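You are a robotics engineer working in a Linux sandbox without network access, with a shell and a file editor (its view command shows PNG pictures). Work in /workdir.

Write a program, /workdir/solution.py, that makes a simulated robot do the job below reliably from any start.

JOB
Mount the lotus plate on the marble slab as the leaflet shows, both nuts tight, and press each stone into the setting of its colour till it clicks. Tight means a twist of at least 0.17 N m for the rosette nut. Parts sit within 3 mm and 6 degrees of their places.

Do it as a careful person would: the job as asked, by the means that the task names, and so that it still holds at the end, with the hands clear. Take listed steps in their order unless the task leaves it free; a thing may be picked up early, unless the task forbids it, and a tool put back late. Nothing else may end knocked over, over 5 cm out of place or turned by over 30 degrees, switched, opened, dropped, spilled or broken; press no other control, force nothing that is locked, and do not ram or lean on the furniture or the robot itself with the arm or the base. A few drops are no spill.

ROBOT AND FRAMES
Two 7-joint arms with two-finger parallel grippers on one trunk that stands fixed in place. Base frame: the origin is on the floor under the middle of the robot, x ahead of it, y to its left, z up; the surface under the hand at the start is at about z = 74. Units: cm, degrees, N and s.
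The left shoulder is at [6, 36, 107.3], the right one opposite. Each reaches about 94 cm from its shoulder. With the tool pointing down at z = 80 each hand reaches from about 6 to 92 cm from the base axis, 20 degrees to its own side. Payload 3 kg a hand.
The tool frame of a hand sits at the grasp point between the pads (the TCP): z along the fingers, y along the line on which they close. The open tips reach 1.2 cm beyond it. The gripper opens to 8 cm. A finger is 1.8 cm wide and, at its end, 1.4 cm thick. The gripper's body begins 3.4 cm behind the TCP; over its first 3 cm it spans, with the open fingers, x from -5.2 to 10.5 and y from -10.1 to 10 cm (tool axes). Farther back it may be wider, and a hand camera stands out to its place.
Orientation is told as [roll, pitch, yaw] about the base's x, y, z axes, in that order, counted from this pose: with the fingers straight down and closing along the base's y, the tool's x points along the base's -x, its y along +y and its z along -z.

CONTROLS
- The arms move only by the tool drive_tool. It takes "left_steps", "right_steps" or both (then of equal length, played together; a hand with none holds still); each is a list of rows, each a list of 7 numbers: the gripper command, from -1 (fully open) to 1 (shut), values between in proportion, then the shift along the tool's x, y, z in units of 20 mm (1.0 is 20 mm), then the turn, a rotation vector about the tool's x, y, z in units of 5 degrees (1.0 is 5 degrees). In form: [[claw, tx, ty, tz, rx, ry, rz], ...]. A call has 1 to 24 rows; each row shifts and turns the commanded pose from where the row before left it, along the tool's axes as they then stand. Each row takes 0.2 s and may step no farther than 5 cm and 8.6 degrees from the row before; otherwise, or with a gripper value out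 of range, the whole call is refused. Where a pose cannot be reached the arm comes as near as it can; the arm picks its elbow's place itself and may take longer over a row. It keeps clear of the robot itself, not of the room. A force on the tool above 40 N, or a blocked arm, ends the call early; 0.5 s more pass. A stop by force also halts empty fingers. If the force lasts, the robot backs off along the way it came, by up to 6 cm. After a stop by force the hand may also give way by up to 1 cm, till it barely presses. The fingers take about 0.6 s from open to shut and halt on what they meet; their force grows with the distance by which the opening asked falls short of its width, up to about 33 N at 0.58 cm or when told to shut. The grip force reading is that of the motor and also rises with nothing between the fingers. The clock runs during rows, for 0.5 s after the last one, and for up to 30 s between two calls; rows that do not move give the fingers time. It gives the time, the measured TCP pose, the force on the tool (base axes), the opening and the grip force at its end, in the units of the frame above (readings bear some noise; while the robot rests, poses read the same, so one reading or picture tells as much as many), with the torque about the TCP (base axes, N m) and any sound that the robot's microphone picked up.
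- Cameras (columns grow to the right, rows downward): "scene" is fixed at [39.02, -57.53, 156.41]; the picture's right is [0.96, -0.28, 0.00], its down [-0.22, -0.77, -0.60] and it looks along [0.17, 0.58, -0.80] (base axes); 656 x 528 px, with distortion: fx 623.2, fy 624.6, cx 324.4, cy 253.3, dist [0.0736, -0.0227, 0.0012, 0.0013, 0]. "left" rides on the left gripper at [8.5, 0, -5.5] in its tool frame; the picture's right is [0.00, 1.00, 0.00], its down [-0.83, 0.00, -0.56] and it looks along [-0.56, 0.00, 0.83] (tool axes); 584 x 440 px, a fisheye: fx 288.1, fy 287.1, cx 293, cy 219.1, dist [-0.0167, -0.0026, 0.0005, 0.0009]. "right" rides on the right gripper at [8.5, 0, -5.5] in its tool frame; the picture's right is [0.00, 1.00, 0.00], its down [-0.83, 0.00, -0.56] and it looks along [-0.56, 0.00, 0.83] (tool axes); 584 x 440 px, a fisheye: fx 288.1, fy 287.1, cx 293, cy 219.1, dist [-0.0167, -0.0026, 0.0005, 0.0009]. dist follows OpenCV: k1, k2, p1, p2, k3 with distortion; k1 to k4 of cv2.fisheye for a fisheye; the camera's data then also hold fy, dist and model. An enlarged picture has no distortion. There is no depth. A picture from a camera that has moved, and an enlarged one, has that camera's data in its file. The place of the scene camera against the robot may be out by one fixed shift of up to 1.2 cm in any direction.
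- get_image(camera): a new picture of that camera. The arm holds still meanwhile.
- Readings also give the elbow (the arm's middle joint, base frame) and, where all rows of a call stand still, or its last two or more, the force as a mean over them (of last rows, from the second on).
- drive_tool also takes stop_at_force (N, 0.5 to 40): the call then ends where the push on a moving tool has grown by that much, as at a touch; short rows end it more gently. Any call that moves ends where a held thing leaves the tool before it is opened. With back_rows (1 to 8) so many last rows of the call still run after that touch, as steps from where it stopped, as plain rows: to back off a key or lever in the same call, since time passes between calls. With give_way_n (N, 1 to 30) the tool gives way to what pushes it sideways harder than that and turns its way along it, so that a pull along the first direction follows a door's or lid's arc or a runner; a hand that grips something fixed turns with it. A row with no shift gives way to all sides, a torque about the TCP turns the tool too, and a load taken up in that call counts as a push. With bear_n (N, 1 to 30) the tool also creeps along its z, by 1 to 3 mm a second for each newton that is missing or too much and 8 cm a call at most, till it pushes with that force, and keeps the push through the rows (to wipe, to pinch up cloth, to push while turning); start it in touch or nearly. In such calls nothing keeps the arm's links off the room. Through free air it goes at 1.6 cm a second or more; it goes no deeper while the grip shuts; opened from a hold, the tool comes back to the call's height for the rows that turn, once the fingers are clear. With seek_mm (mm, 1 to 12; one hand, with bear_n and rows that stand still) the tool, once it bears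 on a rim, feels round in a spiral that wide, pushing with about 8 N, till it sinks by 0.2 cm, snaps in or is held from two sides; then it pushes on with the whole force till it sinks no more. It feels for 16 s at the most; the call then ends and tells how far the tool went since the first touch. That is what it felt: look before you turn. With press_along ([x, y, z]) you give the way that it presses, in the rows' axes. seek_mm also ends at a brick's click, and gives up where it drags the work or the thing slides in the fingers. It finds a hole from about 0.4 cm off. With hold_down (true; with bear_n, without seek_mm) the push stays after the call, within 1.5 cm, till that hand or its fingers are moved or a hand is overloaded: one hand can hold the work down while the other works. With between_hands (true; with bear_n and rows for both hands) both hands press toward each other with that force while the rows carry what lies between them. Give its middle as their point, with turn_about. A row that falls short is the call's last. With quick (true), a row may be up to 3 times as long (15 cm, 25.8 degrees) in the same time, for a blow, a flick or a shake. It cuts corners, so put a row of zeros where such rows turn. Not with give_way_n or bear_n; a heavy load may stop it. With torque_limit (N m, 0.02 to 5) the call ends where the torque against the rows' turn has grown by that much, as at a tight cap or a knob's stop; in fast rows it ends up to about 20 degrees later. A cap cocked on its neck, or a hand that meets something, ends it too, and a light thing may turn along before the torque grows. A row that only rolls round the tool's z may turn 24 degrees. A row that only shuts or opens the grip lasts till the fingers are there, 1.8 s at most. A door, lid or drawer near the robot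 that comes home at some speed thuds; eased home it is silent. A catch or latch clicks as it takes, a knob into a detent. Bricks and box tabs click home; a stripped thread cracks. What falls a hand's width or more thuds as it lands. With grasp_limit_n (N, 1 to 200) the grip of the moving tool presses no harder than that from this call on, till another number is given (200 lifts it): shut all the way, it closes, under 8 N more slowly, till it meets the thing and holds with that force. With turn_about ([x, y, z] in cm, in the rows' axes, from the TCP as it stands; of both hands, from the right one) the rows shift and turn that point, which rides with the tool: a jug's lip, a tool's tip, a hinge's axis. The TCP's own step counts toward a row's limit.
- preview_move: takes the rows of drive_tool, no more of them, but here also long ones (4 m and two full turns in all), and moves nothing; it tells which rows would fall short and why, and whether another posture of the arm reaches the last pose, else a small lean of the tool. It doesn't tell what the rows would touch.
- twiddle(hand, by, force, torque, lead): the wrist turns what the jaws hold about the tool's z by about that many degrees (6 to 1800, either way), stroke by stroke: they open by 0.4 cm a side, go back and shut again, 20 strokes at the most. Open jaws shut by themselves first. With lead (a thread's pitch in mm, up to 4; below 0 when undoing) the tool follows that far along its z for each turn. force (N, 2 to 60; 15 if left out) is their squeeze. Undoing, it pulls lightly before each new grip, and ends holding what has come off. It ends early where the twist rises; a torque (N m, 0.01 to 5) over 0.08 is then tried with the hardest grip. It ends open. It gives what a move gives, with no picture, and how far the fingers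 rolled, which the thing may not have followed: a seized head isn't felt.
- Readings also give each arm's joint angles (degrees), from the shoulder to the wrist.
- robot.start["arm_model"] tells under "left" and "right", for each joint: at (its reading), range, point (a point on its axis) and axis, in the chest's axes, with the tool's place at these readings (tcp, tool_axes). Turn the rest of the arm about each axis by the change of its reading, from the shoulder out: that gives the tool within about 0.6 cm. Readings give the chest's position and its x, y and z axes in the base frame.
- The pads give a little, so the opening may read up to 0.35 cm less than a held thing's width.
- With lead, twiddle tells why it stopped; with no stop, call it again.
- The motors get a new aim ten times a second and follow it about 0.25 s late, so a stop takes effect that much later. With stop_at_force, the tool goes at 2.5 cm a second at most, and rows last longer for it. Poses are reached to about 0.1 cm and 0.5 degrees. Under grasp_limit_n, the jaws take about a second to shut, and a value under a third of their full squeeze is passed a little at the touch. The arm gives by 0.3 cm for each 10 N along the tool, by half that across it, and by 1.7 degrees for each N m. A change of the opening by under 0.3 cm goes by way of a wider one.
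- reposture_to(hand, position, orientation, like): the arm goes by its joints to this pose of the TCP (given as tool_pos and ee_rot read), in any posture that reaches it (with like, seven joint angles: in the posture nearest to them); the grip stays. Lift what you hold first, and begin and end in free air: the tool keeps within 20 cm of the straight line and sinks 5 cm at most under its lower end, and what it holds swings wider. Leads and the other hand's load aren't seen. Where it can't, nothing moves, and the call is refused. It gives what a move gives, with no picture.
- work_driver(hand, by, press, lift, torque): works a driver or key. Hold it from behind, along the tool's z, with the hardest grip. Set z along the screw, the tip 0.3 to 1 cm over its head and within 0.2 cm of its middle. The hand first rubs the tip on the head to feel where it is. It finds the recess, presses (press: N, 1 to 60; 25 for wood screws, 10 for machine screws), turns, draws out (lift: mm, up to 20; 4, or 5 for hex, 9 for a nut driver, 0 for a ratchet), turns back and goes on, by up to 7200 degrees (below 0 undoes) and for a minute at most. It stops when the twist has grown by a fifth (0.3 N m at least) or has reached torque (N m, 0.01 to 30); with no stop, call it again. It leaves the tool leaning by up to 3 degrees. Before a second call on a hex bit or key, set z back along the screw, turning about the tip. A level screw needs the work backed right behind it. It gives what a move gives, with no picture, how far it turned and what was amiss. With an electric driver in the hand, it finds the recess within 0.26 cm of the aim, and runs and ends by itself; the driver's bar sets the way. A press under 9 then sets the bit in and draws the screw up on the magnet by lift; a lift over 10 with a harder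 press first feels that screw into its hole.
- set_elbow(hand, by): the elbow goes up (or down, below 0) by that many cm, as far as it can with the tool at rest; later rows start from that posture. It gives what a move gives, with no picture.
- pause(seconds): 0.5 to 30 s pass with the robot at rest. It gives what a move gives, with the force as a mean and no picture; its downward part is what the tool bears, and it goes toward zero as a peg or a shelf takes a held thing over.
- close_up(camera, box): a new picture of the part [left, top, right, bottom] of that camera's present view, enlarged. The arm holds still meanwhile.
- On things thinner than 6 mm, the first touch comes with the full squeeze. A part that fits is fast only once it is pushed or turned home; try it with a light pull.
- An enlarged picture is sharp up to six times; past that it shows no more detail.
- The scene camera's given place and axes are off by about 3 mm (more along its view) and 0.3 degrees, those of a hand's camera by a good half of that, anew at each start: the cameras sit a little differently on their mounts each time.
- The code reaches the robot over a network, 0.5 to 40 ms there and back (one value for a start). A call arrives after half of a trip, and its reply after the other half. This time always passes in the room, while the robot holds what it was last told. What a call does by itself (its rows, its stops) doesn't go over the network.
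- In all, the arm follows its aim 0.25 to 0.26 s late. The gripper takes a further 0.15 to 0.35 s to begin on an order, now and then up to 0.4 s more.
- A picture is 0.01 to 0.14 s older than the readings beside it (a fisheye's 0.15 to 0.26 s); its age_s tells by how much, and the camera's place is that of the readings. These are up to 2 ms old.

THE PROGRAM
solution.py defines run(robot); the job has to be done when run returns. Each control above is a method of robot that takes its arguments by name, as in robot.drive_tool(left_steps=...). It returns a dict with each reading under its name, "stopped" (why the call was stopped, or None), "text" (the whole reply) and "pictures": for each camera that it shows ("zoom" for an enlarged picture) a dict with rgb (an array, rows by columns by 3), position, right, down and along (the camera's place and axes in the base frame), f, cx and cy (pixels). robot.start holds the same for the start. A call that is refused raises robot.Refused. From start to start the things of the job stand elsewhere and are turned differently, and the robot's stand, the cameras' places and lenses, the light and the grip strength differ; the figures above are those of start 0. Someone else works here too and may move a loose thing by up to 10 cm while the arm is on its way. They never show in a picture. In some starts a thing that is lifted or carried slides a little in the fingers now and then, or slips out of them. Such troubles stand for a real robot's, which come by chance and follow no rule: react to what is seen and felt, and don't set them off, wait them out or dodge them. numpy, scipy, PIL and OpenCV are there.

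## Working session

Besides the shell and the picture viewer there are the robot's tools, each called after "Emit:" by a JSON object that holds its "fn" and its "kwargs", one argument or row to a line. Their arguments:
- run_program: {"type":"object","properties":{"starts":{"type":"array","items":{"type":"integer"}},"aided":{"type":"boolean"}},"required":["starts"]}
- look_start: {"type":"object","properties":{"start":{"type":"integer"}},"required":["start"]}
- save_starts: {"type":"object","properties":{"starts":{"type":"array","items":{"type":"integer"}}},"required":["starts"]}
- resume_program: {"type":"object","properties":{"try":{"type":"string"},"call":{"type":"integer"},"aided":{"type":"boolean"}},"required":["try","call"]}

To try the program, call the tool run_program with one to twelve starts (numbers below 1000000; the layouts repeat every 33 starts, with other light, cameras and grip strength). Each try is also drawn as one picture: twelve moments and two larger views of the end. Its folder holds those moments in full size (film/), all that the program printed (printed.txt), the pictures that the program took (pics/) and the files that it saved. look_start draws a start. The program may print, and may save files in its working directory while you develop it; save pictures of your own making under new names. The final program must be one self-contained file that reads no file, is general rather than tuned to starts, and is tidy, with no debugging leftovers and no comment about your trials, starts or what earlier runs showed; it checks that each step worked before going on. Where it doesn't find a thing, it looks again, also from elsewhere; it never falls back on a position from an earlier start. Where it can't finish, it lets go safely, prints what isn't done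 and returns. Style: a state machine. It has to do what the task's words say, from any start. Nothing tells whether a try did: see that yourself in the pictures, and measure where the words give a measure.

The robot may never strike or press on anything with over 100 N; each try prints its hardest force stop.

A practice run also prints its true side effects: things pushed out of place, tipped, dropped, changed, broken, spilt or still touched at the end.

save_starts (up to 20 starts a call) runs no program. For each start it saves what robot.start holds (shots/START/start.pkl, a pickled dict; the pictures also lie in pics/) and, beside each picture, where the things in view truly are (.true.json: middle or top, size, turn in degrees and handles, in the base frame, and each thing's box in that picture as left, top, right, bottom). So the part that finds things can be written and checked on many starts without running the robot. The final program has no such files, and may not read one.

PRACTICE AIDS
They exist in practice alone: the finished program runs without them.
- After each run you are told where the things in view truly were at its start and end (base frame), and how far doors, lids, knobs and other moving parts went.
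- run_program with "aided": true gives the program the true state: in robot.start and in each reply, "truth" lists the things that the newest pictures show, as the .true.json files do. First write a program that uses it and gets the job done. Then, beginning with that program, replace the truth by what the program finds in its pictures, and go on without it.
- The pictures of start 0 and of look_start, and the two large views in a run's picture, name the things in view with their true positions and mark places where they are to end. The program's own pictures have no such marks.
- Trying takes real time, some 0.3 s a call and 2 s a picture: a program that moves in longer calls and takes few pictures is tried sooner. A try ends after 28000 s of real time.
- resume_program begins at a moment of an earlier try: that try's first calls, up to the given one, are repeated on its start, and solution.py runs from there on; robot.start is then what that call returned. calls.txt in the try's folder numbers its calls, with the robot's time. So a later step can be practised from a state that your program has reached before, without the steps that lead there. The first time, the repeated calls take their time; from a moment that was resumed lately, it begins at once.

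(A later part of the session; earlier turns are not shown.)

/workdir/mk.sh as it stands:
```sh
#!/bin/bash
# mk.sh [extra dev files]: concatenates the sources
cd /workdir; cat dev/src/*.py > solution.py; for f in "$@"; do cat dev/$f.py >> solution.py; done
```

```bash
cd /workdir && cat dev/src/00_head.py dev/src/40_world.py dev/src/50_arm.py
```

```text
"""Mount the lotus plate on the marble slab, tighten both nuts and set the ten stones.

The hand cameras find everything; a model of the work place keeps the hands clear of it;
the class Job at the end is the state machine. Lengths are in cm, angles in degrees.
"""
import functools
import itertools
from dataclasses import dataclass, field

import cv2
import numpy as np
from scipy import ndimage
from scipy.optimize import least_squares, minimize
from scipy.spatial.transform import Rotation

UP = np.array([0.0, 0.0, 1.0])
TABLE_Z = 74.0
BOARD_SIZE = np.array([32.0, 64.0, 1.2])
BOARD_Z = TABLE_Z + BOARD_SIZE[2]
TABLE_EDGE = -41.0      # from the middle of the board
LEAFLET_LEAN = 20.0

# The slab's frame lies in the middle of its top; the label is on the side of -y.
SLAB_SIZE = np.array([22.5, 20.0, 2.2])
LABEL_Y, LABEL_SIZE = -8.35, (7.0, 1.2)
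STUD_X, STUD_RADIUS, STUD_HEIGHT = 8.8, 0.3, 1.5

# The plate's frame lies under the middle of its boss; mounted, it is the slab's frame.
EAR_END, EAR_HALF_WIDTH, SHEET, DISC_RADIUS = 10.4, 1.4, 0.3, 6.2
SETTING_FLOOR = 0.4
RING = ("yellow", "blue", "green", "pink", "black", "orange", "white", "purple")
SETTINGS = {name: 4.4 * np.array([np.cos(k * np.pi / 4), np.sin(k * np.pi / 4)]) for k, name in enumerate(RING)}
SETTINGS.update(red=np.array([0.0, 0.0]), teal=np.array([0.0, 7.6]))
STONE_ORDER = ("red", "teal", "black", "white", "yellow", "green", "pink", "orange", "purple", "blue")


class Setback(Exception):
    """A step did not go as planned; the state machine looks again and retries."""



# ---------------------------------------------------------------------------------------------- the work place

STUDS = (-STUD_X, STUD_X)
LEAFLET_HALF_WIDTH = 22.5
PLATE_PIECES = ("plate", *SETTINGS)


def mouth(name):
    """The inner radius of a setting, and the height of its rim."""
    return (1.345, 1.6) if name == "red" else (0.85, 0.8)


def plate_solids(plate):
    sheets = [post(plate, (0, 0), DISC_RADIUS + 0.1, SETTING_FLOOR, "plate"), post(plate, (0, 7.8), 2.0, SHEET, "plate"),
              Solid(plate @ Pose([0, 0, SHEET / 2]), (EAR_END, EAR_HALF_WIDTH, SHEET / 2), "plate")]
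    return sheets + [post(plate, xy, mouth(name)[0] + 0.33, mouth(name)[1], name) for name, xy in SETTINGS.items()]


@dataclass
class World:
    """What is known of the things on the table."""
    board: Pose = None
    leaflet: Pose = None
    slab: Pose = None
    plate: Pose = None
    parts: list = field(default_factory=list)
    nuts: list = field(default_factory=list)        # the studs that bear a nut
    filled: list = field(default_factory=list)      # the settings that hold their stone
    clicks: int = 0                                 # how many stones were heard to click in and to stay so
    slab_lost: bool = False                         # whether the slab must be found again

    def seat(self, name):
        """The pose of a stone that is pressed home."""
        return self.plate @ Pose([*SETTINGS[name], SETTING_FLOOR + SHAPES[name].height / 2])

    def nut_seat(self, stud, height=SHEET):
        return self.slab @ Pose([stud, 0, height + SHAPES["nut"].height / 2])

    def furniture(self):
        solids = [Solid(Pose([70, 0, TABLE_Z - 10]), (100, 200, 10), "table")]
        if self.leaflet is None:
            return solids + [Solid(Pose([70, 0, TABLE_Z]), (40, 80, 15), "unseen"),
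                             Solid(Pose([84, 0, TABLE_Z], turn(0, LEAFLET_LEAN)) @ Pose([8, 0, 10]), (8, 60, 19.5), "leaflet")]
        return solids + [
            Solid(self.leaflet @ Pose(R=turn(0, LEAFLET_LEAN)) @ Pose([8, 0, 10]), (8, LEAFLET_HALF_WIDTH, 19.5), "leaflet"),
            Solid(self.board @ Pose([0, 0, -BOARD_SIZE[2] / 2]), tuple(BOARD_SIZE / 2), "board"),
            *[Solid(self.board @ Pose([x, y, -BOARD_SIZE[2]]), (length, 20, height), "laundry")
              for x, y, length, height in ((6.5, 52.6, 23.5, 6.5), (6.5, 55.0, 23.5, 15.0), (3.0, -53.6, 20.5, 4.5))]]

    def solids(self):
        solids = self.furniture()
        if self.slab is not None:
            solids.append(Solid(self.slab @ Pose([0, 0, -SLAB_SIZE[2] / 2]), tuple(SLAB_SIZE / 2), "slab"))
            solids += [post(self.slab, (stud, 0), STUD_RADIUS + 0.1, STUD_HEIGHT, stud) for stud in STUDS]
        if self.plate is not None:
            solids += plate_solids(self.plate)
        bodies = [("nut", self.nut_seat(stud), stud) for stud in self.nuts] + [(name, self.seat(name), name) for name in self.filled]
        for kind, pose, owner in bodies + [(part.kind, part.pose, part) for part in self.parts]:
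            solids += SHAPES[kind].solids(pose, owner)
        return solids

    def distance(self, points, skip=(), far=1.6):
        """The distance of each point from the nearest thing, up to `far`; things owned by `skip` don't count."""
        flat = points.reshape(-1, 3)
        nearest = np.full(len(flat), far)
        low, high = flat.min(0, initial=np.inf) - far, flat.max(0, initial=-np.inf) + far
        for solid in self.solids():
            corners = solid.outline()
            least, most = corners.min(0), corners.max(0)
            if solid.owner not in skip and (most > low).all() and (least < high).all():
                close = np.flatnonzero(flat[:, 2] < most[2] + far)
                close = close[(np.abs(flat[close, :2] - (least + most)[:2] / 2) < (most - least)[:2] / 2 + far).all(1)]
                nearest[close] = np.minimum(nearest[close], solid.distance(flat[close]))
        return nearest.reshape(points.shape[:-1])

    def floor(self, points):
        """The height of the table, board or slab under each point."""
        height = np.where((np.abs(self.board.local(points))[..., :2] < BOARD_SIZE[:2] / 2).all(-1), BOARD_Z, TABLE_Z)
        over = self.slab.local(points)
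        return np.where((np.abs(over)[..., :2] < SLAB_SIZE[:2] / 2).all(-1), points[..., 2] - over[..., 2], height)

    def resting_place(self, picture, pixel):
        """Where a small thing seen at the pixel would lie, or None if none can lie there."""
        for level in (self.slab.p[2], BOARD_Z, TABLE_Z):
            spot = picture.spot(level + 0.9, pixel)
            if self.floor(spot) > level - 1.1:
                clear = all(solid.distance(spot) > 0.2 for solid in self.furniture() if solid.owner in ("leaflet", "laundry"))
                return spot if clear and self.board.p[0] + TABLE_EDGE + 1 < spot[0] < self.leaflet.p[0] + 8 and abs(spot[1]) < 60 else None

    def decoys(self):
        """The hulls of fixed things that are pale like the white stone, and of those with the colours of the parts."""
        sheet = self.leaflet @ Pose(R=turn(0, LEAFLET_LEAN))
        pale = [sheet(grid([0], [y, y + 7.5], [-0.4, 9])) for y in np.arange(-LEAFLET_HALF_WIDTH, 20, 7.5)]
        pale.append(Solid(self.slab @ Pose([0, 0, -SLAB_SIZE[2] / 2]), tuple(SLAB_SIZE / 2 + 0.2)).outline())
        coloured = [Solid(self.slab @ Pose([0, LABEL_Y, 0]), (LABEL_SIZE[0] / 2 + 0.25, LABEL_SIZE[1] / 2 + 0.25, 0)).outline()]
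        coloured += [self.nut_seat(stud)(1.15 * SHAPES["nut"].hull) for stud in self.nuts]
        coloured += [self.seat(name)(1.15 * SHAPES[name].hull) for name in self.filled]
        if self.plate is not None:
            disc, tip, ears, *settings = [solid.outline() for solid in plate_solids(self.plate)]
            pale += [hull + 0.25 * unit(hull - hull.mean(0)) for hull in (disc, ears)]
            coloured += [tip, *settings]
        return pale, coloured

# ---------------------------------------------------------------------------------------------- arms

SHOULDER = {"left": np.array([6.0, 36.0, 107.3]), "right": np.array([6.0, -36.0, 107.3])}
MIDDLE_YAW = {"left": -45.0, "right": 45.0}     # of the tool against the arm's bearing, last joint at its middle
YAW_RANGE = 152.0
WRIST_BACK, WRIST_OFFSET, WRIST_REACH = 21.0, 8.8, 70.8
TIP = 1.22                                      # how far the fingers reach beyond the TCP
PAD_HALF_WIDTH = 0.9
MAX_SLANT = 60.0


def slant_cost(slant):
    return (slant / 35) ** 2


def finger_points(gap):
    across = np.linspace(-PAD_HALF_WIDTH, PAD_HALF_WIDTH, 5)
    finger = [grid(across, np.linspace(0, 1.4, 4), [TIP])]
    for z, thickness in ((0.6, 1.5), (0.0, 1.7), (-1.0, 2.15), (-2.1, 2.6), (-3.2, 2.6)):
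        finger += [grid(across[::2], [0, thickness], [z]), grid(across[::4], [thickness / 2], [z])]
    finger = np.vstack(finger) + [0, gap / 2, 0]
    return finger, finger * [1, -1, 1]


def hand_points(gap, load=()):
    """Points on the hand in the tool's frame, and the room that each must be given."""
    ring = np.arange(10) * np.pi / 5
    body = np.vstack([
        grid([-2.1, 0, 2.1], np.linspace(-10.3, 10.3, 13), [-3.4]),
        grid([-3.1, 3.1], np.linspace(-10.3, 10.3, 5), [-6.0, -9.5]),
        grid([-5.2], [-1.6, 0, 1.6], [-4.2, -8.2]), grid([-3.0], [-1.6, 1.6], [-4.2]),
        grid([9.4], [-2.3, 0, 2.3], [-4.7]), grid([11.0], [-2.3, 0, 2.3], [-7.0]), grid([5.0, 7.3], [-2.3, 2.3], [-6.0]),
        *[np.column_stack([4.5 * np.cos(ring), 4.5 * np.sin(ring), 0 * ring + z]) for z in (-11.0, -15.0)]])
    points = np.vstack([*finger_points(gap), np.reshape(load, (-1, 3)), body])
    return points, np.r_[np.zeros(len(points) - len(body)), np.full(len(body), 0.35)]


def wrist_of(side, tool):
    """The middle of the wrist for a pose of the tool."""
    back = tool.p - WRIST_BACK * tool.axis
    home = SHOULDER[side] - back
    return back + WRIST_OFFSET * unit(home - (home * tool.axis).sum(-1, keepdims=True) * tool.axis)


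def angles_of(side, tool):
    """Yaw, pitch and roll of the tool, and how far the yaw is from the middle of the last joint's range."""
    roll, pitch, yaw = Rotation.from_matrix(tool.R @ FINGERS_DOWN).as_euler("xyz", degrees=True).T
    out = tool.p - SHOULDER[side]
    middle = np.degrees(np.arctan2(out[..., 1], out[..., 0])) + MIDDLE_YAW[side]
    twist = wrap(yaw - middle)
    return np.stack([middle + twist, pitch, roll], -1), twist


def spare_reach(side, tool):
    """How much farther the arm could stretch; below zero where it cannot take the pose."""
    spare = WRIST_REACH - np.linalg.norm(wrist_of(side, tool) - SHOULDER[side], axis=-1)
    return np.where(np.abs(angles_of(side, tool)[1]) > YAW_RANGE, -1.0, spare)


def glide(side, stops, step, degrees):
    """Poses along straight legs through the stops, with a halt at each corner."""
    places, angles = [stops[0].p], [angles_of(side, stops[0])[0]]
    for stop in stops[1:]:
        shift, change = stop.p - places[-1], angles_of(side, stop)[0] - angles[-1]
        count = int(max(np.linalg.norm(shift) / step, np.abs(change).sum() / degrees)) + 1
        shares = np.minimum(np.arange(1, count + 1 + (stop is not stops[-1])) / count, 1)[:, None]
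        places += list(places[-1] + shares * shift)
        angles += list(angles[-1] + shares * change)
    return Pose(places, hand_turn(*np.array(angles).T))


class Arm:
    """One arm with its gripper and camera."""

    def __init__(self, robot, side, world):
        self.robot, self.side, self.world = robot, side, world
        self.reply = robot.start
        self.opening = 8.0
        self.load = ()
        self.mount, self.grey = np.zeros(6), np.full(3, 85.0)
        self.lens = robot.start["pictures"].get(side) or robot.get_image(camera=side)["pictures"][side]
        self.eye = self.pose.inverse() @ camera_pose(self.lens)
        self.rest = Pose([35.0, 1.25 * SHOULDER[side][1], 105.0], FINGERS_DOWN)

    def reading(self, name):
        return np.array(self.reply[f"{self.side}_{name}"], float)

    @property
    def pose(self):
        return Pose(self.reading("tool_pos"), hand_turn(*self.reading("ee_rot")[::-1]))

    @property
    def gap(self):
        return float(self.reading("finger_gap"))

    def listen(self, reply):
        """Keeps count of the stones that were heard to snap in and to pop out."""
        heard = reply.get("heard") or ""
        self.world.clicks += heard.count("snap") - heard.count("pop")
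        return reply

    def pause(self):
        self.reply = self.listen(self.robot.pause(seconds=0.5))

    def rows(self, path):
        steps = path[:-1].inverse() @ path[1:]
        turns = Rotation.from_matrix(steps.R).as_rotvec(degrees=True)
        return np.column_stack([np.full(len(turns), 1 - self.opening / 4), steps.p / 2, turns / 5]).tolist()

    def play(self, rows, **options):
        """Runs the rows; returns why they were stopped, if they were."""
        for first in range(0, len(rows), 24):
            self.reply = self.listen(self.robot.drive_tool(**{f"{self.side}_steps": rows[first:first + 24]}, **options))
            if self.reply["stopped"]:
                return self.reply["stopped"]
        return None

    def slide(self, goal, step=2.0, **options):
        return self.play(self.rows(glide(self.side, [self.pose, goal], step, 8.0)), **options)

    def settle(self, goal, within=0.05):
        """Corrects the pose till the tool is measured to be at the goal."""
        for _ in range(5):
            error = self.pose.inverse() @ goal
            if np.linalg.norm(error.p) < within and Rotation.from_matrix(error.R).magnitude() < 0.012:
                return
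            if self.slide(goal):
                raise Setback("the hand was stopped")

    def roll(self, degrees, step=24.0, **options):
        """Turns the hand about its fingers' direction."""
        count = int(np.ceil(abs(degrees) / step))
        return self.play([[1 - self.opening / 4, 0, 0, 0, 0, 0, degrees / count / 5]] * count, **options)

    def seek(self, direction, force, width):
        """Bears on a rim with what is held and feels round for the hole, `width` mm wide."""
        self.play([[1, 0, 0, 0, 0, 0, 0]] * 3, bear_n=force, seek_mm=width, press_along=(direction @ self.pose.R).tolist())

    def resists_pull(self, direction):
        """Tries with a light pull whether what is held is fast."""
        start = self.pose
        self.slide(start.shifted(0.8 * direction), 0.1, stop_at_force=4 + max(self.reading("ft_force") @ direction, 0))
        return (self.pose.p - start.p) @ direction < 0.3

    def set_opening(self, opening):
        if abs(opening - self.opening) > 0.02:
            self.opening = float(min(opening, 8.0))
            self.play([[1 - self.opening / 4, 0, 0, 0, 0, 0, 0]] * 2)

    def shut(self, width, force=200):
        """Closes the fingers; tells whether they hold something of this width."""
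        self.opening = 0.0
        self.play([[1, 0, 0, 0, 0, 0, 0]] * 2, grasp_limit_n=force)
        return self.holds(width)

    def holds(self, width):
        return self.opening == 0 and -0.4 < self.gap - width < 0.3

    @property
    def twist(self):
        """The torque against a roll of the hand."""
        return -self.reading("moment") @ self.pose.axis

    def resting_twist(self):
        twists = []
        for _ in range(6):
            self.pause()
            twists.append(self.twist)
        return np.mean(twists)

    def upward(self, tool=None):
        """The most upward direction that lies between the pads."""
        closing = (tool or self.pose).R[:, 1]
        return unit(UP - closing[2] * closing)

    def rise(self, height):
        return self.slide(self.pose.shifted(height * self.upward()), 1.0)

    def clearances(self, tools, gap=None, load=None, skip=()):
        """For each of these poses, how far the points of the hand, its load and the wrist are from anything."""
        gap = max(self.opening, self.gap) if gap is None else gap
        points, margins = hand_points(gap, self.load if load is None else load)
        hand = self.world.distance(tools(points), skip, 2.0) - margins
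        return np.column_stack([hand, self.world.distance(wrist_of(self.side, tools), skip, 10.0) - 8.0])

    def room(self, tools, **options):
        return self.clearances(tools, **options).min(-1)

    def awkwardness(self, tools):
        twist = angles_of(self.side, tools)[1]
        spare = spare_reach(self.side, tools)
        return np.maximum(np.abs(twist) - 120, 0) / 30 + np.maximum(4 - spare, 0) / 4 + 2 * np.maximum(0.5 - spare, 0)

    def costs(self, tools, gap, load=(), skip=()):
        """How crowded, slanted and awkward each of these poses is; infinite where the hand cannot be."""
        costs = np.full(len(tools.p), np.inf)
        slant = 180 - tools.tilt
        fit = np.flatnonzero(slant < MAX_SLANT)
        fit = fit[spare_reach(self.side, tools[fit]) > -0.5] if len(fit) else fit
        if len(fit):
            clear = self.clearances(tools[fit], gap, load, skip)
            crowding = np.exp(-clear / 0.25).sum(-1) / 12 + 0.15 / np.maximum(clear.min(-1), 0.05)
            costs[fit] = np.where(clear.min(-1) > 0.08, crowding + slant_cost(slant[fit]) + self.awkwardness(tools[fit]), np.inf)
        return costs

    def can_follow(self, stops):
        """Asks the robot whether the arm can go through these poses from where it is."""
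        path = glide(self.side, [self.pose] + list(stops), 100.0, 60.0)
        rows = [row for row in self.rows(path) if np.abs(row[1:]).max() > 1e-6]
        return not rows or "fall short" not in self.listen(self.robot.preview_move(**{f"{self.side}_steps": rows[:24]}))["text"]

    def routes(self, start, goal):
        """Lists of stops that lead from start to goal in free air, the low and short ones first."""
        ends = self.room(Pose([start.p, goal.p], [start.R, goal.R]))
        wanted = min(1.0, ends.min() - 0.15)
        for rise, retreat in ((None, 0), (0, 0), (2.5, 0), (5, 0), (5, 5), (9, 3), (9, 10), (15, 8), (15, 18), (22, 18)):
            stops = [goal]
            if rise is not None:
                level = max(max(start.p[2], goal.p[2]), min(start.p[2], goal.p[2]) + rise)
                stops = [Pose([end.p[0] - retreat * (end.p[0] > 58), end.p[1], level], end.R) for end in (start, goal)] + stops
            path = glide(self.side, [start] + stops, 1.5, 7.0)
            if spare_reach(self.side, path[1:-1]).min(initial=0) >= min(0, spare_reach(self.side, start), spare_reach(self.side, goal)) - 0.3 \
                    and self.room(path).min() >= wanted:
                yield stops

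    def go(self, goal, then=()):
        """Travels to the goal through free air; returns False, unmoved, where no way leads there and on to `then`."""
        for stops in itertools.islice(self.routes(self.pose, goal), 3):
            if self.can_follow(stops + list(then)):
                stopped = self.play(self.rows(glide(self.side, [self.pose] + stops, 3.0 if len(self.load) else 4.5, 8.0)))
                if stopped:
                    raise Setback(f"the {self.side} hand was stopped on its way: {stopped}")
                return True
        return False

    def park(self):
        """Goes to the resting pose, by the joints if no straight way leads there."""
        if np.linalg.norm(self.pose.p - self.rest.p) > 3 and not self.go(self.rest):
            self.slide(self.pose.shifted([-4.0, 0, max(92 - self.pose.p[2], 0)]))
            self.reply = self.robot.reposture_to(hand=self.side, position=self.rest.p.tolist(), orientation=[0, 0, 0],
                                                 like=list(self.robot.start[f"{self.side}_joint angles"]))

    def zoom(self, middle, half):
        """An enlarged picture of a square in the camera's view."""
        box = np.round(np.r_[middle - half, middle + half]).astype(int).tolist()
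        fingers = [self.pose(finger + 0.08 * np.sign(finger - finger.mean(0)) * [1, 0, 1]) for finger in finger_points(self.gap)]
        return Picture(self.listen(self.robot.close_up(camera=self.side, box=box))["pictures"]["zoom"], self.mount, self.grey, fingers)

    def square(self, target, radius):
        """The middle and half the side of the square in which the camera sees a ball about the target."""
        q = (self.pose @ self.eye).local(target)
        middle = [self.lens["cx"], self.lens["cy"]] + self.lens["f"] * unit(q[:2]) * np.arctan2(np.hypot(*q[:2]), q[2])
        size = np.array(self.lens["rgb"].shape[1::-1]) - 1
        half = np.clip(self.lens["f"] * np.arctan(radius / np.linalg.norm(q)), 48, size.min() / 2)
        return np.clip(middle, half, size - half), half

    def picture(self, target, radius):
        """A picture of a ball about the target, once the hand has come to rest."""
        self.pause()
        return self.zoom(*self.square(target, radius))

    def tiles(self, target, radius):
        """The same view in four sharper pictures."""
        middle, half = self.square(target, radius)
        return [self.zoom(middle + 0.44 * half * corner, 0.56 * half) for corner in grid((-1, 1), (-1, 1))]

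    def viewpoints(self, target, distance, off_axis=(10.0, 34.0)):
        """Free poses whose camera has the target in sight, and the directions from the target to the camera."""
        yaw, pitch, off = grid(range(0, 360, 15), (-25, -12, 0, 10, 20, 34, 45), np.radians(off_axis)).T
        seen_at = self.eye.p + distance * np.column_stack([-np.sin(off), 0 * off, np.cos(off)])
        tools = Pose(target, hand_turn(yaw, pitch)) @ Pose(-seen_at)
        tools = tools[spare_reach(self.side, tools) > 1.0]
        tools = tools[self.room(tools, gap=8.0) > 1.2]
        sight = unit(tools(self.eye.p) - target)
        free = self.world.distance(target + sight[:, None] * (distance / 6 + np.arange(7))[:, None], ["unseen"]).min(-1, initial=1) > 0.3
        return tools[free], sight[free]

    def effort(self, tools):
        """A rough measure of the way to these poses."""
        turning = np.abs(angles_of(self.side, tools)[0] - angles_of(self.side, self.pose)[0]).sum(-1)
        return turning / 180 + np.linalg.norm(tools.p - self.pose.p, axis=-1) / 60
```

```bash
cd /workdir && cat dev/src/30_shape.py dev/src/28_evidence.py && cat dev/tl.sh
```

```text
# ---------------------------------------------------------------------------------------------- nuts and stones

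BRASS, GEM, FLUTES, HOLE = range(4)


class Shape:
    """A body of revolution about z, its origin halfway up; the profile lists (height, radius, surface up to there)."""

    def __init__(self, profile, grip_top):
        self.profile = profile
        self.height, self.radius = np.array([row[:2] for row in profile]).max(0)
        self.section = np.pi * self.radius ** 2
        self.grip_top = grip_top        # the wall that can be gripped ends at this height
        self.rough, self.fine = self.samples(0.36 * self.radius), self.samples(0.11 * self.radius)
        self.hull = np.array([[*xy, h - self.height / 2] for h, r, _ in profile for xy in circle((0, 0), r, 12)[0]])

    def samples(self, spacing):
        """Points on the surface, their normals scaled by their area, and what surface each is."""
        points, patches, surfaces = [], [], []
        for (h0, r0, _), (h1, r1, surface) in zip([(0, 0, None)] + self.profile, self.profile):
            rings = int(np.hypot(h1 - h0, r1 - r0) / spacing) + 1
            for share in (np.arange(rings) + 0.5) / rings:
                h, r = h0 + share * (h1 - h0), r0 + share * (r1 - r0)
                count = max(int(2 * np.pi * r / spacing / 1.3), 5)
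                xy, out = circle((0, 0), r, count)
                points.append(np.c_[xy, np.full(count, h - self.height / 2)])
                patches.append(np.c_[out * (h1 - h0), np.full(count, r0 - r1)] * 2 * np.pi * r / rings / count)
                surfaces += [surface] * count
        return np.vstack(points), np.vstack(patches), np.array(surfaces)

    def solids(self, pose, owner):
        """The wall and the crown."""
        foot = pose @ Pose([0, 0, -self.height / 2])
        return [post(foot, (0, 0), self.radius + 0.03, self.grip_top + 0.15, owner), post(foot, (0, 0), 0.75 * self.radius, self.height, owner)]

    def depth(self, axis):
        """How far the body reaches below its origin when its axis points that way."""
        rise = np.asarray(axis)[..., 2:]
        h, r = np.array([row[:2] for row in self.profile]).T
        return (r * np.sqrt(np.maximum(1 - rise ** 2, 0)) - (h - self.height / 2) * rise).max(-1)


def stone_shape(radius, band, ring, height):
    return Shape([(0, radius - 0.1, BRASS), (0.1, radius, BRASS), (band, radius, BRASS), (ring, radius, GEM),
                  (ring + 0.06, 0.965 * radius, BRASS), (height, 0.63 * radius, GEM), (height, 0, GEM)], ring)


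SHAPES = dict.fromkeys(STONE_ORDER, stone_shape(0.77, 0.76, 1.23, 1.67))
SHAPES["red"] = stone_shape(1.265, 1.5, 1.975, 2.66)
SHAPES["nut"] = Shape([(0, 0.42, HOLE), (0, 1.16, BRASS), (0.07, 1.225, FLUTES), (1.17, 1.225, FLUTES),
                       (1.31, 1.02, FLUTES), (1.8, 0.15, FLUTES), (1.8, 0, FLUTES)], 1.17)
POSTURES = np.vstack([turn(np.arange(0, 360, step), tilt) for tilt, step in
                      ((0, 360), (30, 45), (60, 30), (90, 20), (120, 30), (150, 45), (180, 360))])


def likeness(kind, poses, views, rough=False, least=-np.inf):
    """How well a part at each of the poses explains the views: its area in them, weighted by the odds of its colours."""
    shape = SHAPES[kind]
    points, patches, surfaces = shape.rough if rough else shape.fine
    placed, total = poses(points), 0
    for view, distance in views:
        sight = poses.inverse()(view.camera.p[None]) - points
        area = np.maximum((sight * patches).sum(-1), 0) * distance ** 2 / np.linalg.norm(sight, axis=-1) ** 3
        blur = max(round((0.1 if rough else 0.035) * shape.radius * view.picture.focal[0] / distance), 1)
        pixels = view.picture.pixels(placed, view.camera).reshape(-1, len(points), 2)
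        layers = np.moveaxis(view.picture.sample(view.layer(kind, blur), pixels), -1, 0)
        odds = np.where(surfaces == GEM, layers[1], layers[0])
        if kind == "nut" and view.size > 35:
            meridians = unit(np.cross(patches, np.cross(UP, points)))
            u, v = np.moveaxis(unit(view.picture.pixels(poses(points + 0.05 * meridians), view.camera) - pixels), -1, 0)
            fluted = layers[2] * (v * v - u * u) - layers[3] * 2 * u * v
            odds = odds + 2 * np.choose(surfaces, [0.6 - 2 * layers[1], 0, fluted, 3 * layers[1] - 2])
        total = total + (np.maximum(odds, least) * view.picture.shows(pixels, 0) * area).sum(-1)
    return total / len(views)


def views_of(pictures, place):
    """Clues to a known part and the distances to it; white counts for little, as much of the background is pale."""
    views = [(Clues(picture), np.linalg.norm(picture.camera.p - place)) for picture in pictures]
    for view, _ in views:
        np.minimum(view.odds["white"], 0.4, out=view.odds["white"])
    return views


def presence(kind, pose, pictures):
    """How much speaks for a part at this pose, though some of it may be hidden: 2 to 3 in plain sight."""
    return likeness(kind, pose, views_of(pictures, pose.p), least=0.0)[0] / SHAPES[kind].section


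def climb(score, pose, steps):
    """The pose near this one with the best score; each row of `steps` is a first nudge to try."""
    steps = np.array(steps, float)
    simplex = np.vstack([np.zeros(len(steps)), np.eye(len(steps))])
    best = minimize(lambda x: -score(pose.nudged(x @ steps)), simplex[0], method="Nelder-Mead",
                    options=dict(initial_simplex=simplex, xatol=0.03, fatol=1e-3, maxfev=300))
    return pose.nudged(best.x @ steps), -best.fun


FREE_STEPS = np.diag([0.2, 0.2, 0.2, 12, 12, 0])[:5]


def fit_part(kind, spot, views, floor, rough):
    """The pose and likeness of a part of this kind that rests on `floor` near the spot."""
    shape = SHAPES[kind]
    places = spot + grid(*[np.linspace(-0.8, 0.8, 5) * shape.radius] * 2, [0])
    places[:, 2] = floor(places)
    poses = Pose((places[:, None] + shape.depth(POSTURES[..., 2])[:, None] * UP).reshape(-1, 3), np.tile(POSTURES, (len(places), 1, 1)))
    scores = likeness(kind, poses, views, rough=True)
    if scores.max() < 0:
        return poses[0], 0.0

    def score(pose, rough=rough):
        afloat = pose.p[2] - shape.depth(pose.axis) - floor(pose.p)
        return likeness(kind, pose, views, rough)[0] - (30 if rough else 1) * np.log1p(afloat ** 2)

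    starts = []
    while len(starts) < (1 if rough else 3):
        pose = poses[scores.argmax()]
        scores[angle_between(poses.axis, pose.axis) < 50] = -np.inf
        starts.append(climb(lambda pose: score(pose, True), pose, FREE_STEPS)[0])
    pose = max(starts, key=score)
    return (pose, score(pose)) if rough else climb(score, pose, 0.5 * FREE_STEPS)


def steadied(kind, pose, views, floor):
    """A part found close to a posture in which it rests on level ground is measured anew in just that posture."""
    shape = SHAPES[kind]
    for axis in (UP, -UP, unit(pose.axis * [1, 1, 0])):
        level = floor(pose.p + grid([-0.5, 0, 0.5], [-0.5, 0, 0.5], [0])).max() + shape.depth(axis)
        if angle_between(pose.axis, axis) < (13 if axis[2] else 7) and abs(pose.p[2] - level) < 0.25:
            pose = Pose([*pose.p[:2], level], swing(pose.axis, axis) @ pose.R)
            steps = np.c_[0.1 * pose.R[:2], np.zeros((2, 3))]
            steps = steps if axis[2] else np.vstack([steps, np.r_[0, 0, 0, 4 * pose.R[2]]])
            return climb(lambda pose: likeness(kind, pose, views)[0], pose, steps)[0]
    return pose


@dataclass(eq=False)
class Part:
    """A loose nut or stone."""
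    kind: str
    pose: Pose
    clarity: float          # how well it fits the pictures, about 2.5 for a plain case
    lead: float             # by how much its colour fits better than the next
    examined: bool = False  # whether it was measured from close by

    @property
    def shape(self):
        return SHAPES[self.kind]


def identify(spot, clues, floor, rough):
    """The part that lies near the spot, if any does."""
    views = [(view, np.linalg.norm(view.camera.p - spot)) for view in clues
             if view.picture.shows(view.picture.pixels(spot), view.size if rough else 6)]
    if not views:
        return None
    cloud = (spot + grid(*[np.linspace(-1, 1, 9)] * 3) * [1.1, 1.1, 0.6])[:, None]
    amount = {name: np.mean([np.maximum(view.picture.sample(view.odds[name], view.picture.pixels(cloud)), 0) for view, _ in views])
              for name in SURFACES}
    kinds = sorted(STONE_ORDER, key=amount.get)[-2:] + ["nut"] * bool(amount["brass"] > 0.8)
    kind, (pose, score) = max(((kind, fit_part(kind, spot, views, floor, rough)) for kind in kinds), key=lambda fit: fit[1][1])
    clarity = score / SHAPES[kind].section
    if clarity < (0.45 if rough else 0.9):
        return None
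    pose = pose if rough else steadied(kind, pose, views, floor)
    rivals = sorted((likeness(name, pose, views)[0], name) for name in SHAPES if SHAPES[name] is SHAPES[kind])
    return Part(rivals[-1][1], pose, clarity, rivals[-1][0] - rivals[-2][0] if len(rivals) > 1 else 9.0)


def find_parts(pictures, world, near=None):
    """The loose parts in the pictures, roughly all or exactly those `near` a place; and where else there may be one."""
    clues = [Clues(picture, *world.decoys()) for picture in pictures]
    parts, tried = [], {}
    for view in clues + clues:
        strength = cv2.GaussianBlur(np.maximum(np.max(list(view.odds.values()), axis=0), 0), (0, 0), 0.4 * view.size)
        tops = (strength > 0.7) & (strength > cv2.dilate(strength, np.ones((int(view.size),) * 2, np.uint8)) - 0.01)
        peaks = cv2.connectedComponentsWithStats(np.uint8(tops))[3][1:]
        for peak in sorted(peaks, key=lambda peak: -strength[int(peak[1]), int(peak[0])]):
            spot = world.resting_place(view.picture, peak)
            if spot is None or (near is not None and np.linalg.norm((spot - near)[:2]) > 4.5) \
                    or any(np.linalg.norm(spot - place) < 0.6 for place in tried.values()) \
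                    or any(np.linalg.norm(spot - part.pose.p) < part.shape.radius + 0.3 for part in parts):
                continue
            tried[strength[int(peak[1]), int(peak[0])], len(tried)] = spot
            part = identify(spot, clues, world.floor, near is None)
            if part is not None and all(np.linalg.norm(part.pose.p - other.pose.p) > 1.2 for other in parts):
                parts.append(part)
                for other in clues:
                    other.mute([part.pose(1.08 * part.shape.hull)])
    blobs = [tried[key] for key in sorted(tried, reverse=True)]
    return parts, [spot for spot in blobs if all(np.linalg.norm(spot - part.pose.p) > 2.0 for part in parts)]
SURFACES = [name for name in COLOURS if name != "ground"]
COLOUR_STEP, COLOUR_LOW, COLOUR_CELLS = 0.05, np.array([-2.2, -2.8, -2.0]), np.array([88, 88, 72])


@functools.cache
def colour_odds():
    """For each cell of colour and each surface: how much likelier that surface is than anything else, as a logarithm."""
    colours = np.float32(np.indices(COLOUR_CELLS).reshape(3, -1).T * COLOUR_STEP + COLOUR_LOW)
    density = {name: 1e-5 for name in COLOURS}
    for name, clusters in COLOURS.items():
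        for share, *numbers in np.array(clusters) / 100:
            spread = np.zeros((3, 3))
            spread[np.tril_indices(3)] = numbers[3:]
            distance = (((colours - numbers[:3]) @ np.linalg.inv(spread).T) ** 2).sum(-1)
            density[name] = density[name] + share / np.linalg.det(spread) * (1 + distance / 8) ** -5.5
    anything = density["ground"] + 0.03 * sum(density[name] for name in SURFACES) + 0.01
    return np.float32([np.clip(np.log(density[name] / anything), -3, 3) for name in SURFACES])


class Clues:
    """What each pixel of a picture says for or against each surface."""

    def __init__(self, picture, pale=(), muted=()):
        """White counts for little before the `pale` hulls, and no colour counts before the `muted` ones."""
        self.picture, self.camera = picture, picture.camera
        red, green, blue = np.moveaxis(np.log(picture.balanced(0.8) + 0.12), -1, 0)
        colours = np.stack([red - green, blue - green, (red + green + blue) / 3], -1)
        cells = np.clip(np.round((colours - COLOUR_LOW) / COLOUR_STEP).astype(int), 0, COLOUR_CELLS - 1)
        odds = colour_odds()[:, np.ravel_multi_index(np.moveaxis(cells, -1, 0), COLOUR_CELLS)]
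        glare = picture.rgb.max(-1) > 248
        odds[:, glare] = np.maximum(odds[:, glare], -0.4)
        self.odds = dict(zip(SURFACES, odds))
        # Shadows are as dark as the black stone, but no golden ring runs round them.
        self.size = self.scale(picture.spot(BOARD_Z))
        ringed = cv2.morphologyEx(green - blue, cv2.MORPH_BLACKHAT, np.ones((int(0.6 * self.size) * 2 + 1,) * 2, np.uint8))
        dark = self.odds["black"]
        self.odds["black"] = np.minimum(dark, 0.4) + np.clip(20 * ringed - 1.2, 0, 2.6) * (dark > -2.9)
        self.mute(pale, ["white"], 0.4)
        self.mute([*muted, *picture.fingers])

    def mute(self, hulls, surfaces=SURFACES, most=0.0):
        covered = self.picture.covered(hulls)
        for name in surfaces:
            self.odds[name][covered] = np.minimum(self.odds[name][covered], most)
        self.layers = {}

    def scale(self, point):
        """Pixels to the cm at that point."""
        return self.picture.focal[0] / max(self.camera.local(point)[2], 1.0)

    def layer(self, kind, blur):
        """The odds of brass and of this kind's gem as one image; for a nut, brass and the grain of the picture."""
        if (kind, blur) not in self.layers:
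            others = [self.odds[kind]] if kind != "nut" else self.grain
            self.layers[kind, blur] = cv2.GaussianBlur(np.dstack([self.odds["brass"], *others]), (0, 0), blur)
        return self.layers[kind, blur]

    def grain(self):
        """How marked the slope of brightness is, and its doubled direction as cosine and sine."""
        down, right = np.gradient(np.log(self.picture.balanced(1.5)[..., :2].mean(-1) + 0.12))
        steep = right ** 2 + down ** 2
        return [part / (steep + 0.006 ** 2) for part in (steep, right ** 2 - down ** 2, 2 * right * down)]
#!/bin/bash
# tl.sh run from to : compact log between two patterns
awk "/$2/,/$3/" /workdir/runs/$1/log.txt | grep -v "plate \[\|step \|stroke \|stopped stopped in row [0-9]* (.* hand): \(the force\|it sank\)" | cut -c1-${4:-200} | sed 's/^    pic /p/; s/stopped in row.*sank.*//' | tr '\n' ';' | sed "s/> \([a-z_]*\) \['[a-z]*'\]/>\1/g; s/ cpu=[0-9]*//g; s/  */ /g" | cut -c1-${5:-5000}; echo
```

```bash
cd /workdir && ./mk.sh log && python -c "import ast;ast.parse(open('solution.py').read())" && ls runs | tail -8 && ls runs/027_start110 && df -h . | tail -1
```

```text
026_start108
027_start107
027_start110
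028_start107
028_start37
028_start42
028_start50
028_start62
calls.txt
film
film.png
log.txt
pics
printed.txt
solution.py
/dev/vda        252G  3.6G   78G   5% /
```

Emit:
{"fn": "run_program", "kwargs": {
  "starts": [34,68,36,40,43,46,47,81,83,51,52,108],
  "aided": true
}}

```text
start 34: the simulator could not run this start; take another

start 68: the program did not end by itself; ended at 101 s after 89 calls; force stops 0; side effects: none; picture: runs/029_start68/film.png
truly, at the start (base frame, cm): marble slab middle [65.7, -12.8, 77.0], turned 4.0 degrees; lotus plate middle [80.5, 22.7, 76.0], turned 0.0 degrees; rosette nut middle [56.4, 14.2, 74.9], turned 123.0 degrees; rosette nut middle [56.7, 7.3, 74.9], turned -99.0 degrees; white stone middle [90.6, -24.0, 76.0], turned 100.0 degrees; purple stone middle [90.5, -16.6, 76.0], turned -91.0 degrees; orange stone middle [85.6, -28.5, 76.0], turned 159.0 degrees; teal stone middle [70.7, -28.3, 76.0], turned -152.0 degrees; pink stone middle [59.4, 1.2, 74.8], turned 114.0 degrees; green stone middle [79.1, -27.8, 76.0], turned 49.0 degrees; black stone middle [61.7, 10.9, 76.0], turned -131.0 degrees; red stone middle [84.2, -14.3, 76.5], turned -169.0 degrees; blue stone middle [58.3, -28.5, 74.8], turned -111.0 degrees; yellow stone middle [91.9, -13.3, 76.0], turned -72.0 degrees; folded blue t-shirt middle [79.5, -48.6, 76.9], turned -90.0 degrees; grey work board middle [77.0, 0.0, 74.6], turned -90.0 degrees
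truly, at the end (base frame, cm): marble slab middle [65.7, -12.8, 77.0], turned 4.0 degrees; lotus plate middle [80.5, 22.7, 76.0], turned 0.0 degrees; rosette nut middle [56.4, 14.2, 74.9], turned 123.0 degrees; rosette nut middle [56.7, 7.3, 74.9], turned -99.0 degrees; white stone middle [90.6, -24.0, 76.0], turned 100.0 degrees; purple stone middle [90.5, -16.6, 76.0], turned -91.0 degrees; orange stone middle [85.6, -28.5, 76.0], turned 159.0 degrees; teal stone middle [70.7, -28.3, 76.0], turned -152.0 degrees; pink stone middle [59.4, 1.2, 74.8], turned 114.0 degrees; green stone middle [79.1, -27.8, 76.0], turned 49.0 degrees; black stone middle [61.7, 10.9, 76.0], turned -131.0 degrees; red stone middle [84.2, -14.3, 76.5], turned -169.0 degrees; blue stone middle [58.3, -28.5, 74.8], turned -111.0 degrees; yellow stone middle [91.9, -13.3, 76.0], turned -72.0 degrees; grey work board middle [77.0, 0.0, 74.6], turned -90.0 degrees; folded blue t-shirt middle [79.5, -48.6, 76.9], turned -90.0 degrees

start 36: the program ran to its end; ended at 1652 s after 805 calls; force stops 0; side effects: none; picture: runs/029_start36/film.png
truly, at the start (base frame, cm): marble slab middle [66.0, -5.0, 77.0], turned -90.0 degrees; lotus plate middle [70.5, 17.8, 76.0], turned 0.0 degrees; rosette nut middle [48.1, 15.7, 74.9], turned -134.0 degrees; rosette nut middle [82.0, 1.1, 76.1], turned 34.0 degrees; white stone middle [48.2, -12.7, 74.8], turned 153.0 degrees; purple stone middle [52.8, -16.6, 76.0], turned -135.0 degrees; orange stone middle [81.7, -26.7, 76.0], turned -154.0 degrees; teal stone middle [69.9, -33.8, 76.0], turned -49.0 degrees; pink stone middle [84.0, -15.9, 74.8], turned 81.0 degrees; green stone middle [53.8, -27.4, 76.0], turned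 82.0 degrees; black stone middle [82.6, -31.1, 76.0], turned 15.0 degrees; red stone middle [51.1, -22.0, 76.5], turned 10.0 degrees; blue stone middle [80.4, -22.3, 76.0], turned 100.0 degrees; yellow stone middle [81.5, 6.4, 76.0], turned 13.0 degrees; folded blue t-shirt middle [69.6, -53.6, 76.9], turned -89.0 degrees; grey work board middle [67.0, -5.0, 74.6], turned -90.0 degrees
truly, at the end (base frame, cm): marble slab middle [66.0, -5.0, 77.0], turned -90.0 degrees; lotus plate middle [67.8, -5.1, 78.2], turned -90.0 degrees; rosette nut middle [66.1, 3.8, 78.7], turned 60.0 degrees; rosette nut middle [66.0, -13.8, 78.7], turned 166.0 degrees; white stone middle [61.7, -5.1, 78.7], turned 153.0 degrees; purple stone middle [63.0, -8.2, 78.7], turned -57.0 degrees; orange stone middle [63.0, -2.0, 78.7], turned -164.0 degrees; teal stone middle [73.7, -5.2, 78.7], turned -50.0 degrees; pink stone middle [69.2, -2.0, 78.7], turned 39.0 degrees; green stone middle [70.5, -5.1, 78.7], turned 82.0 degrees; black stone middle [66.1, -0.7, 78.7], turned 14.0 degrees; red stone middle [66.1, -5.1, 79.2], turned 10.0 degrees; blue stone middle [69.2, -8.2, 78.7], turned 97.0 degrees; yellow stone middle [66.1, -9.5, 78.7], turned 13.0 degrees; blue work t-shirt middle [64.9, 39.1, 79.0]
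cpu 177; A nut holds a twist of 0.28 N m. | set down nut | A nut holds a twist of 0.35 N m. | The plate is mounted, both nuts are tight and all stones are set. | VERDICT stones OK [[-8.8, 0.1, 1.3], [8.8, -0.0, 1.3]] clicks 10

start 40: the simulator could not run this start; take another

start 43: the simulator could not run this start; take another

start 46: the program ran to its end; ended at 1510 s after 747 calls; force stops 0; side effects: none; picture: runs/029_start46/film.png
truly, at the start (base frame, cm): marble slab middle [64.8, 0.3, 77.0], turned -90.0 degrees; lotus plate middle [70.5, 22.8, 76.0], turned 0.0 degrees; rosette nut middle [46.1, -8.1, 74.9], turned 128.0 degrees; rosette nut middle [48.4, 27.2, 74.9], turned 50.0 degrees; white stone middle [45.5, -2.4, 74.8], turned 55.0 degrees; purple stone middle [81.5, -3.9, 76.0], turned -80.0 degrees; orange stone middle [72.4, -28.1, 76.0], turned 71.0 degrees; teal stone middle [69.2, -23.8, 76.0], turned 78.0 degrees; pink stone middle [52.4, -0.6, 76.0], turned 165.0 degrees; green stone middle [75.4, -13.4, 76.0], turned 3.0 degrees; black stone middle [55.2, -22.6, 76.0], turned 21.0 degrees; red stone middle [76.0, -22.5, 76.5], turned -60.0 degrees; blue stone middle [54.0, -14.8, 76.0], turned 173.0 degrees; yellow stone middle [80.8, -21.9, 76.0], turned -146.0 degrees; grey work board middle [67.0, 0.0, 74.6], turned -90.0 degrees; blue work t-shirt middle [64.9, 44.1, 79.0]
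truly, at the end (base frame, cm): marble slab middle [64.7, 0.4, 77.0], turned -90.0 degrees; lotus plate middle [66.5, 0.5, 78.2], turned -90.0 degrees; rosette nut middle [64.8, -8.4, 78.7], turned -100.0 degrees; rosette nut middle [64.7, 9.2, 78.7], turned -116.0 degrees; white stone middle [60.4, 0.5, 78.7], turned 54.0 degrees; purple stone middle [61.6, -2.6, 78.7], turned -149.0 degrees; orange stone middle [61.6, 3.6, 78.7], turned -8.0 degrees; teal stone middle [72.4, 0.5, 78.7], turned 77.0 degrees; pink stone middle [67.9, 3.6, 78.7], turned 132.0 degrees; green stone middle [69.2, 0.5, 78.7], turned 33.0 degrees; black stone middle [64.8, 4.9, 78.7], turned 21.0 degrees; red stone middle [64.8, 0.5, 79.2], turned -60.0 degrees; blue stone middle [67.9, -2.7, 78.7], turned -107.0 degrees; yellow stone middle [64.8, -3.9, 78.7], turned -145.0 degrees; blue work t-shirt middle [64.9, 44.1, 79.0]; folded blue t-shirt middle [69.6, -48.6, 76.9], turned -89.0 degrees
cpu 161; A nut holds a twist of 0.38 N m. | A nut holds a twist of 0.35 N m. | The plate is mounted, both nuts are tight and all stones are set. | VERDICT stones OK [[8.8, 0.0, 1.3], [-8.8, 0.1, 1.3]] clicks 10

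start 47: the program did not end by itself; ended at 93 s after 88 calls; force stops 0; side effects: none; picture: runs/029_start47/film.png
truly, at the start (base frame, cm): marble slab middle [66.0, 0.0, 77.0], turned -90.0 degrees; lotus plate middle [70.5, 22.8, 76.0], turned 0.0 degrees; rosette nut middle [51.9, 3.8, 76.1], turned 174.0 degrees; rosette nut middle [80.0, 10.9, 76.1], turned 78.0 degrees; white stone middle [81.4, -28.1, 76.0], turned 84.0 degrees; purple stone middle [80.4, -16.8, 76.0], turned 136.0 degrees; orange stone middle [46.1, -3.3, 74.8], turned 167.0 degrees; teal stone middle [45.9, 5.7, 74.8], turned 149.0 degrees; pink stone middle [53.8, -19.3, 76.0], turned 121.0 degrees; green stone middle [65.3, -17.0, 76.0], turned -111.0 degrees; black stone middle [82.9, -8.6, 76.0], turned 45.0 degrees; red stone middle [82.6, 5.8, 76.5], turned 2.0 degrees; blue stone middle [81.5, -3.3, 76.0], turned -83.0 degrees; yellow stone middle [81.8, -24.7, 76.0], turned -178.0 degrees; grey work board middle [67.0, 0.0, 74.6], turned -90.0 degrees; blue work t-shirt middle [64.9, 44.1, 79.0]
truly, at the end (base frame, cm): marble slab middle [66.0, 0.0, 77.0], turned -90.0 degrees; lotus plate middle [70.5, 22.8, 76.0], turned 0.0 degrees; rosette nut middle [51.9, 3.8, 76.1], turned 174.0 degrees; rosette nut middle [80.0, 10.9, 76.1], turned 78.0 degrees; white stone middle [81.4, -28.1, 76.0], turned 84.0 degrees; purple stone middle [80.4, -16.8, 76.0], turned 136.0 degrees; orange stone middle [46.1, -3.3, 74.8], turned 167.0 degrees; teal stone middle [45.9, 5.7, 74.8], turned 149.0 degrees; pink stone middle [53.8, -19.3, 76.0], turned 121.0 degrees; green stone middle [65.3, -17.0, 76.0], turned -111.0 degrees; black stone middle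 [82.9, -8.6, 76.0], turned 45.0 degrees; red stone middle [82.6, 5.8, 76.5], turned 2.0 degrees; blue stone middle [81.5, -3.3, 76.0], turned -83.0 degrees; yellow stone middle [81.8, -24.7, 76.0], turned -178.0 degrees; grey work board middle [67.0, 0.0, 74.6], turned -90.0 degrees; plaque leaflet middle [96.0, 0.0, 87.3], turned -90.0 degrees

start 81: the simulator could not run this start; take another

start 83: the simulator could not run this start; take another

start 51: the simulator could not run this start; take another

start 52: the program ran to its end; ended at 1900 s after 954 calls; force stops 0; side effects: none; picture: runs/029_start52/film.png
truly, at the start (base frame, cm): marble slab middle [68.5, -10.7, 77.0], turned -87.0 degrees; lotus plate middle [70.5, 17.8, 76.0], turned 0.0 degrees; rosette nut middle [47.6, 11.0, 74.9], turned 144.0 degrees; rosette nut middle [45.1, 16.8, 74.9], turned -44.0 degrees; white stone middle [55.0, -23.5, 76.0], turned 17.0 degrees; purple stone middle [60.3, -28.1, 76.0], turned 3.0 degrees; orange stone middle [55.3, -4.1, 76.0], turned -126.0 degrees; teal stone middle [53.6, -17.7, 76.0], turned -176.0 degrees; pink stone middle [83.9, -20.0, 74.8], turned -44.0 degrees; green stone middle [51.1, -4.5, 76.0], turned -16.0 degrees; black stone middle [46.2, -20.9, 74.8], turned -144.0 degrees; red stone middle [81.1, -31.2, 76.5], turned -79.0 degrees; blue stone middle [50.0, -13.5, 74.8], turned -124.0 degrees; yellow stone middle [46.0, -9.2, 74.8], turned 136.0 degrees; blue work t-shirt middle [64.9, 39.1, 79.0]; folded blue t-shirt middle [69.6, -53.6, 76.9], turned -89.0 degrees
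truly, at the end (base frame, cm): marble slab middle [68.5, -10.7, 77.0], turned -87.0 degrees; lotus plate middle [70.3, -10.7, 78.2], turned -87.0 degrees; rosette nut middle [68.9, -19.5, 78.7], turned -133.0 degrees; rosette nut middle [68.1, -1.9, 78.7], turned 84.0 degrees; white stone middle [64.2, -10.9, 78.7], turned 43.0 degrees; purple stone middle [65.6, -14.0, 78.7], turned 90.0 degrees; orange stone middle [65.4, -7.8, 78.7], turned -104.0 degrees; teal stone middle [76.2, -10.4, 78.7], turned 143.0 degrees; pink stone middle [71.6, -7.5, 78.7], turned -2.0 degrees; green stone middle [73.0, -10.5, 78.7], turned -23.0 degrees; black stone middle [68.4, -6.3, 78.7], turned -141.0 degrees; red stone middle [68.6, -10.7, 79.2], turned -76.0 degrees; blue stone middle [71.8, -13.7, 78.7], turned 150.0 degrees; yellow stone middle [68.8, -15.1, 78.7], turned 135.0 degrees; blue work t-shirt middle [64.9, 39.1, 79.0]
cpu 217; A nut holds a twist of 0.34 N m. | start_nut: the right hand was stopped on its way: stopped in row 9 (ri | set down nut | A nut holds a twist of 0.26 N m. | press_stone: the stone slid in the fingers | pick: it slipped as it was lifted | pick: it is no longer where it was | press_stone: the right hand was stopped on its way: stopped in row 10  | The plate is mounted, both nuts are tight and all stones are set. | VERDICT stones OK [[8.8, -0.0, 1.3], [-8.8, 0.0, 1.3]] clicks 10

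start 108: the program ran to its end; ended at 1628 s after 797 calls; force stops 0; side effects: none; picture: runs/029_start108/film.png
truly, at the start (base frame, cm): marble slab middle [70.3, -6.3, 77.0], turned -13.0 degrees; lotus plate middle [70.5, 17.8, 76.0], turned 0.0 degrees; rosette nut middle [56.5, 23.3, 76.1], turned 68.0 degrees; rosette nut middle [45.8, 8.4, 74.9], turned -41.0 degrees; white stone middle [65.8, -22.1, 76.0], turned 166.0 degrees; purple stone middle [77.1, -24.4, 76.0], turned 85.0 degrees; orange stone middle [46.8, -14.7, 74.8], turned 2.0 degrees; teal stone middle [49.2, 4.2, 74.8], turned 20.0 degrees; pink stone middle [76.3, -32.2, 76.0], turned -68.0 degrees; green stone middle [46.3, -19.2, 74.8], turned -65.0 degrees; black stone middle [48.6, -3.6, 74.8], turned 112.0 degrees; red stone middle [65.9, -27.2, 76.5], turned 67.0 degrees; blue stone middle [55.2, -27.7, 76.0], turned 168.0 degrees; yellow stone middle [45.9, -17.6, 74.8], turned -178.0 degrees; blue work t-shirt middle [64.9, 39.1, 79.0]; grey work board middle [67.0, -5.0, 74.6], turned -90.0 degrees
truly, at the end (base frame, cm): marble slab middle [70.4, -6.2, 77.0], turned -13.0 degrees; lotus plate middle [70.9, -4.5, 78.2], turned -14.0 degrees; rosette nut middle [79.0, -8.3, 78.7], turned 156.0 degrees; rosette nut middle [61.8, -4.2, 78.7], turned 134.0 degrees; white stone middle [69.5, -10.5, 78.7], turned -167.0 degrees; purple stone middle [72.8, -10.0, 78.7], turned -9.0 degrees; orange stone middle [66.8, -8.5, 78.7], turned 88.0 degrees; teal stone middle [72.3, 1.2, 78.7], turned 56.0 degrees; pink stone middle [68.2, -2.5, 78.7], turned -111.0 degrees; green stone middle [71.5, -1.9, 78.7], turned -57.0 degrees; black stone middle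 [66.2, -5.2, 78.7], turned 118.0 degrees; red stone middle [70.5, -6.2, 79.2], turned 63.0 degrees; blue stone middle [74.3, -3.9, 78.7], turned -105.0 degrees; yellow stone middle [74.8, -7.2, 78.7], turned -162.0 degrees; blue work t-shirt middle [64.9, 39.1, 79.0]
cpu 170; A nut holds a twist of 0.27 N m. | A nut holds a twist of 0.25 N m. | set down green | The plate is mounted, both nuts are tight and all stones are set. | VERDICT stones OK [[8.9, -0.1, 1.3], [-8.8, -0.0, 1.3]] clicks 10
```

```bash
cd /workdir; ls runs | grep 029; for r in 68 47; do tail -5 runs/029_start$r/log.txt; tail -3 runs/029_start$r/calls.txt; cat runs/029_start$r/printed.txt | tail -5; done; dmesg 2>/dev/null | tail -20; free -m; cat /sys/fs/cgroup/memory.events 2>/dev/null
```

```text
029_start108
029_start34
029_start36
029_start40
029_start43
029_start46
029_start47
029_start51
029_start52
029_start68
029_start81
029_start83
    pic 33
    pic 34
    pic 35
    pic 36
    pic 37
87 99.6 s drive_tool
88 100.6 s pause
89 100.7 s close_up
    pic 33
    pic 34
    pic 35
    pic 36
    pic 37
86 92.1 s drive_tool
87 93.2 s pause
88 93.2 s close_up
               total        used        free      shared  buff/cache   available
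Mem:            3987         392        3617          13         204        3595
Swap:              0           0           0
```

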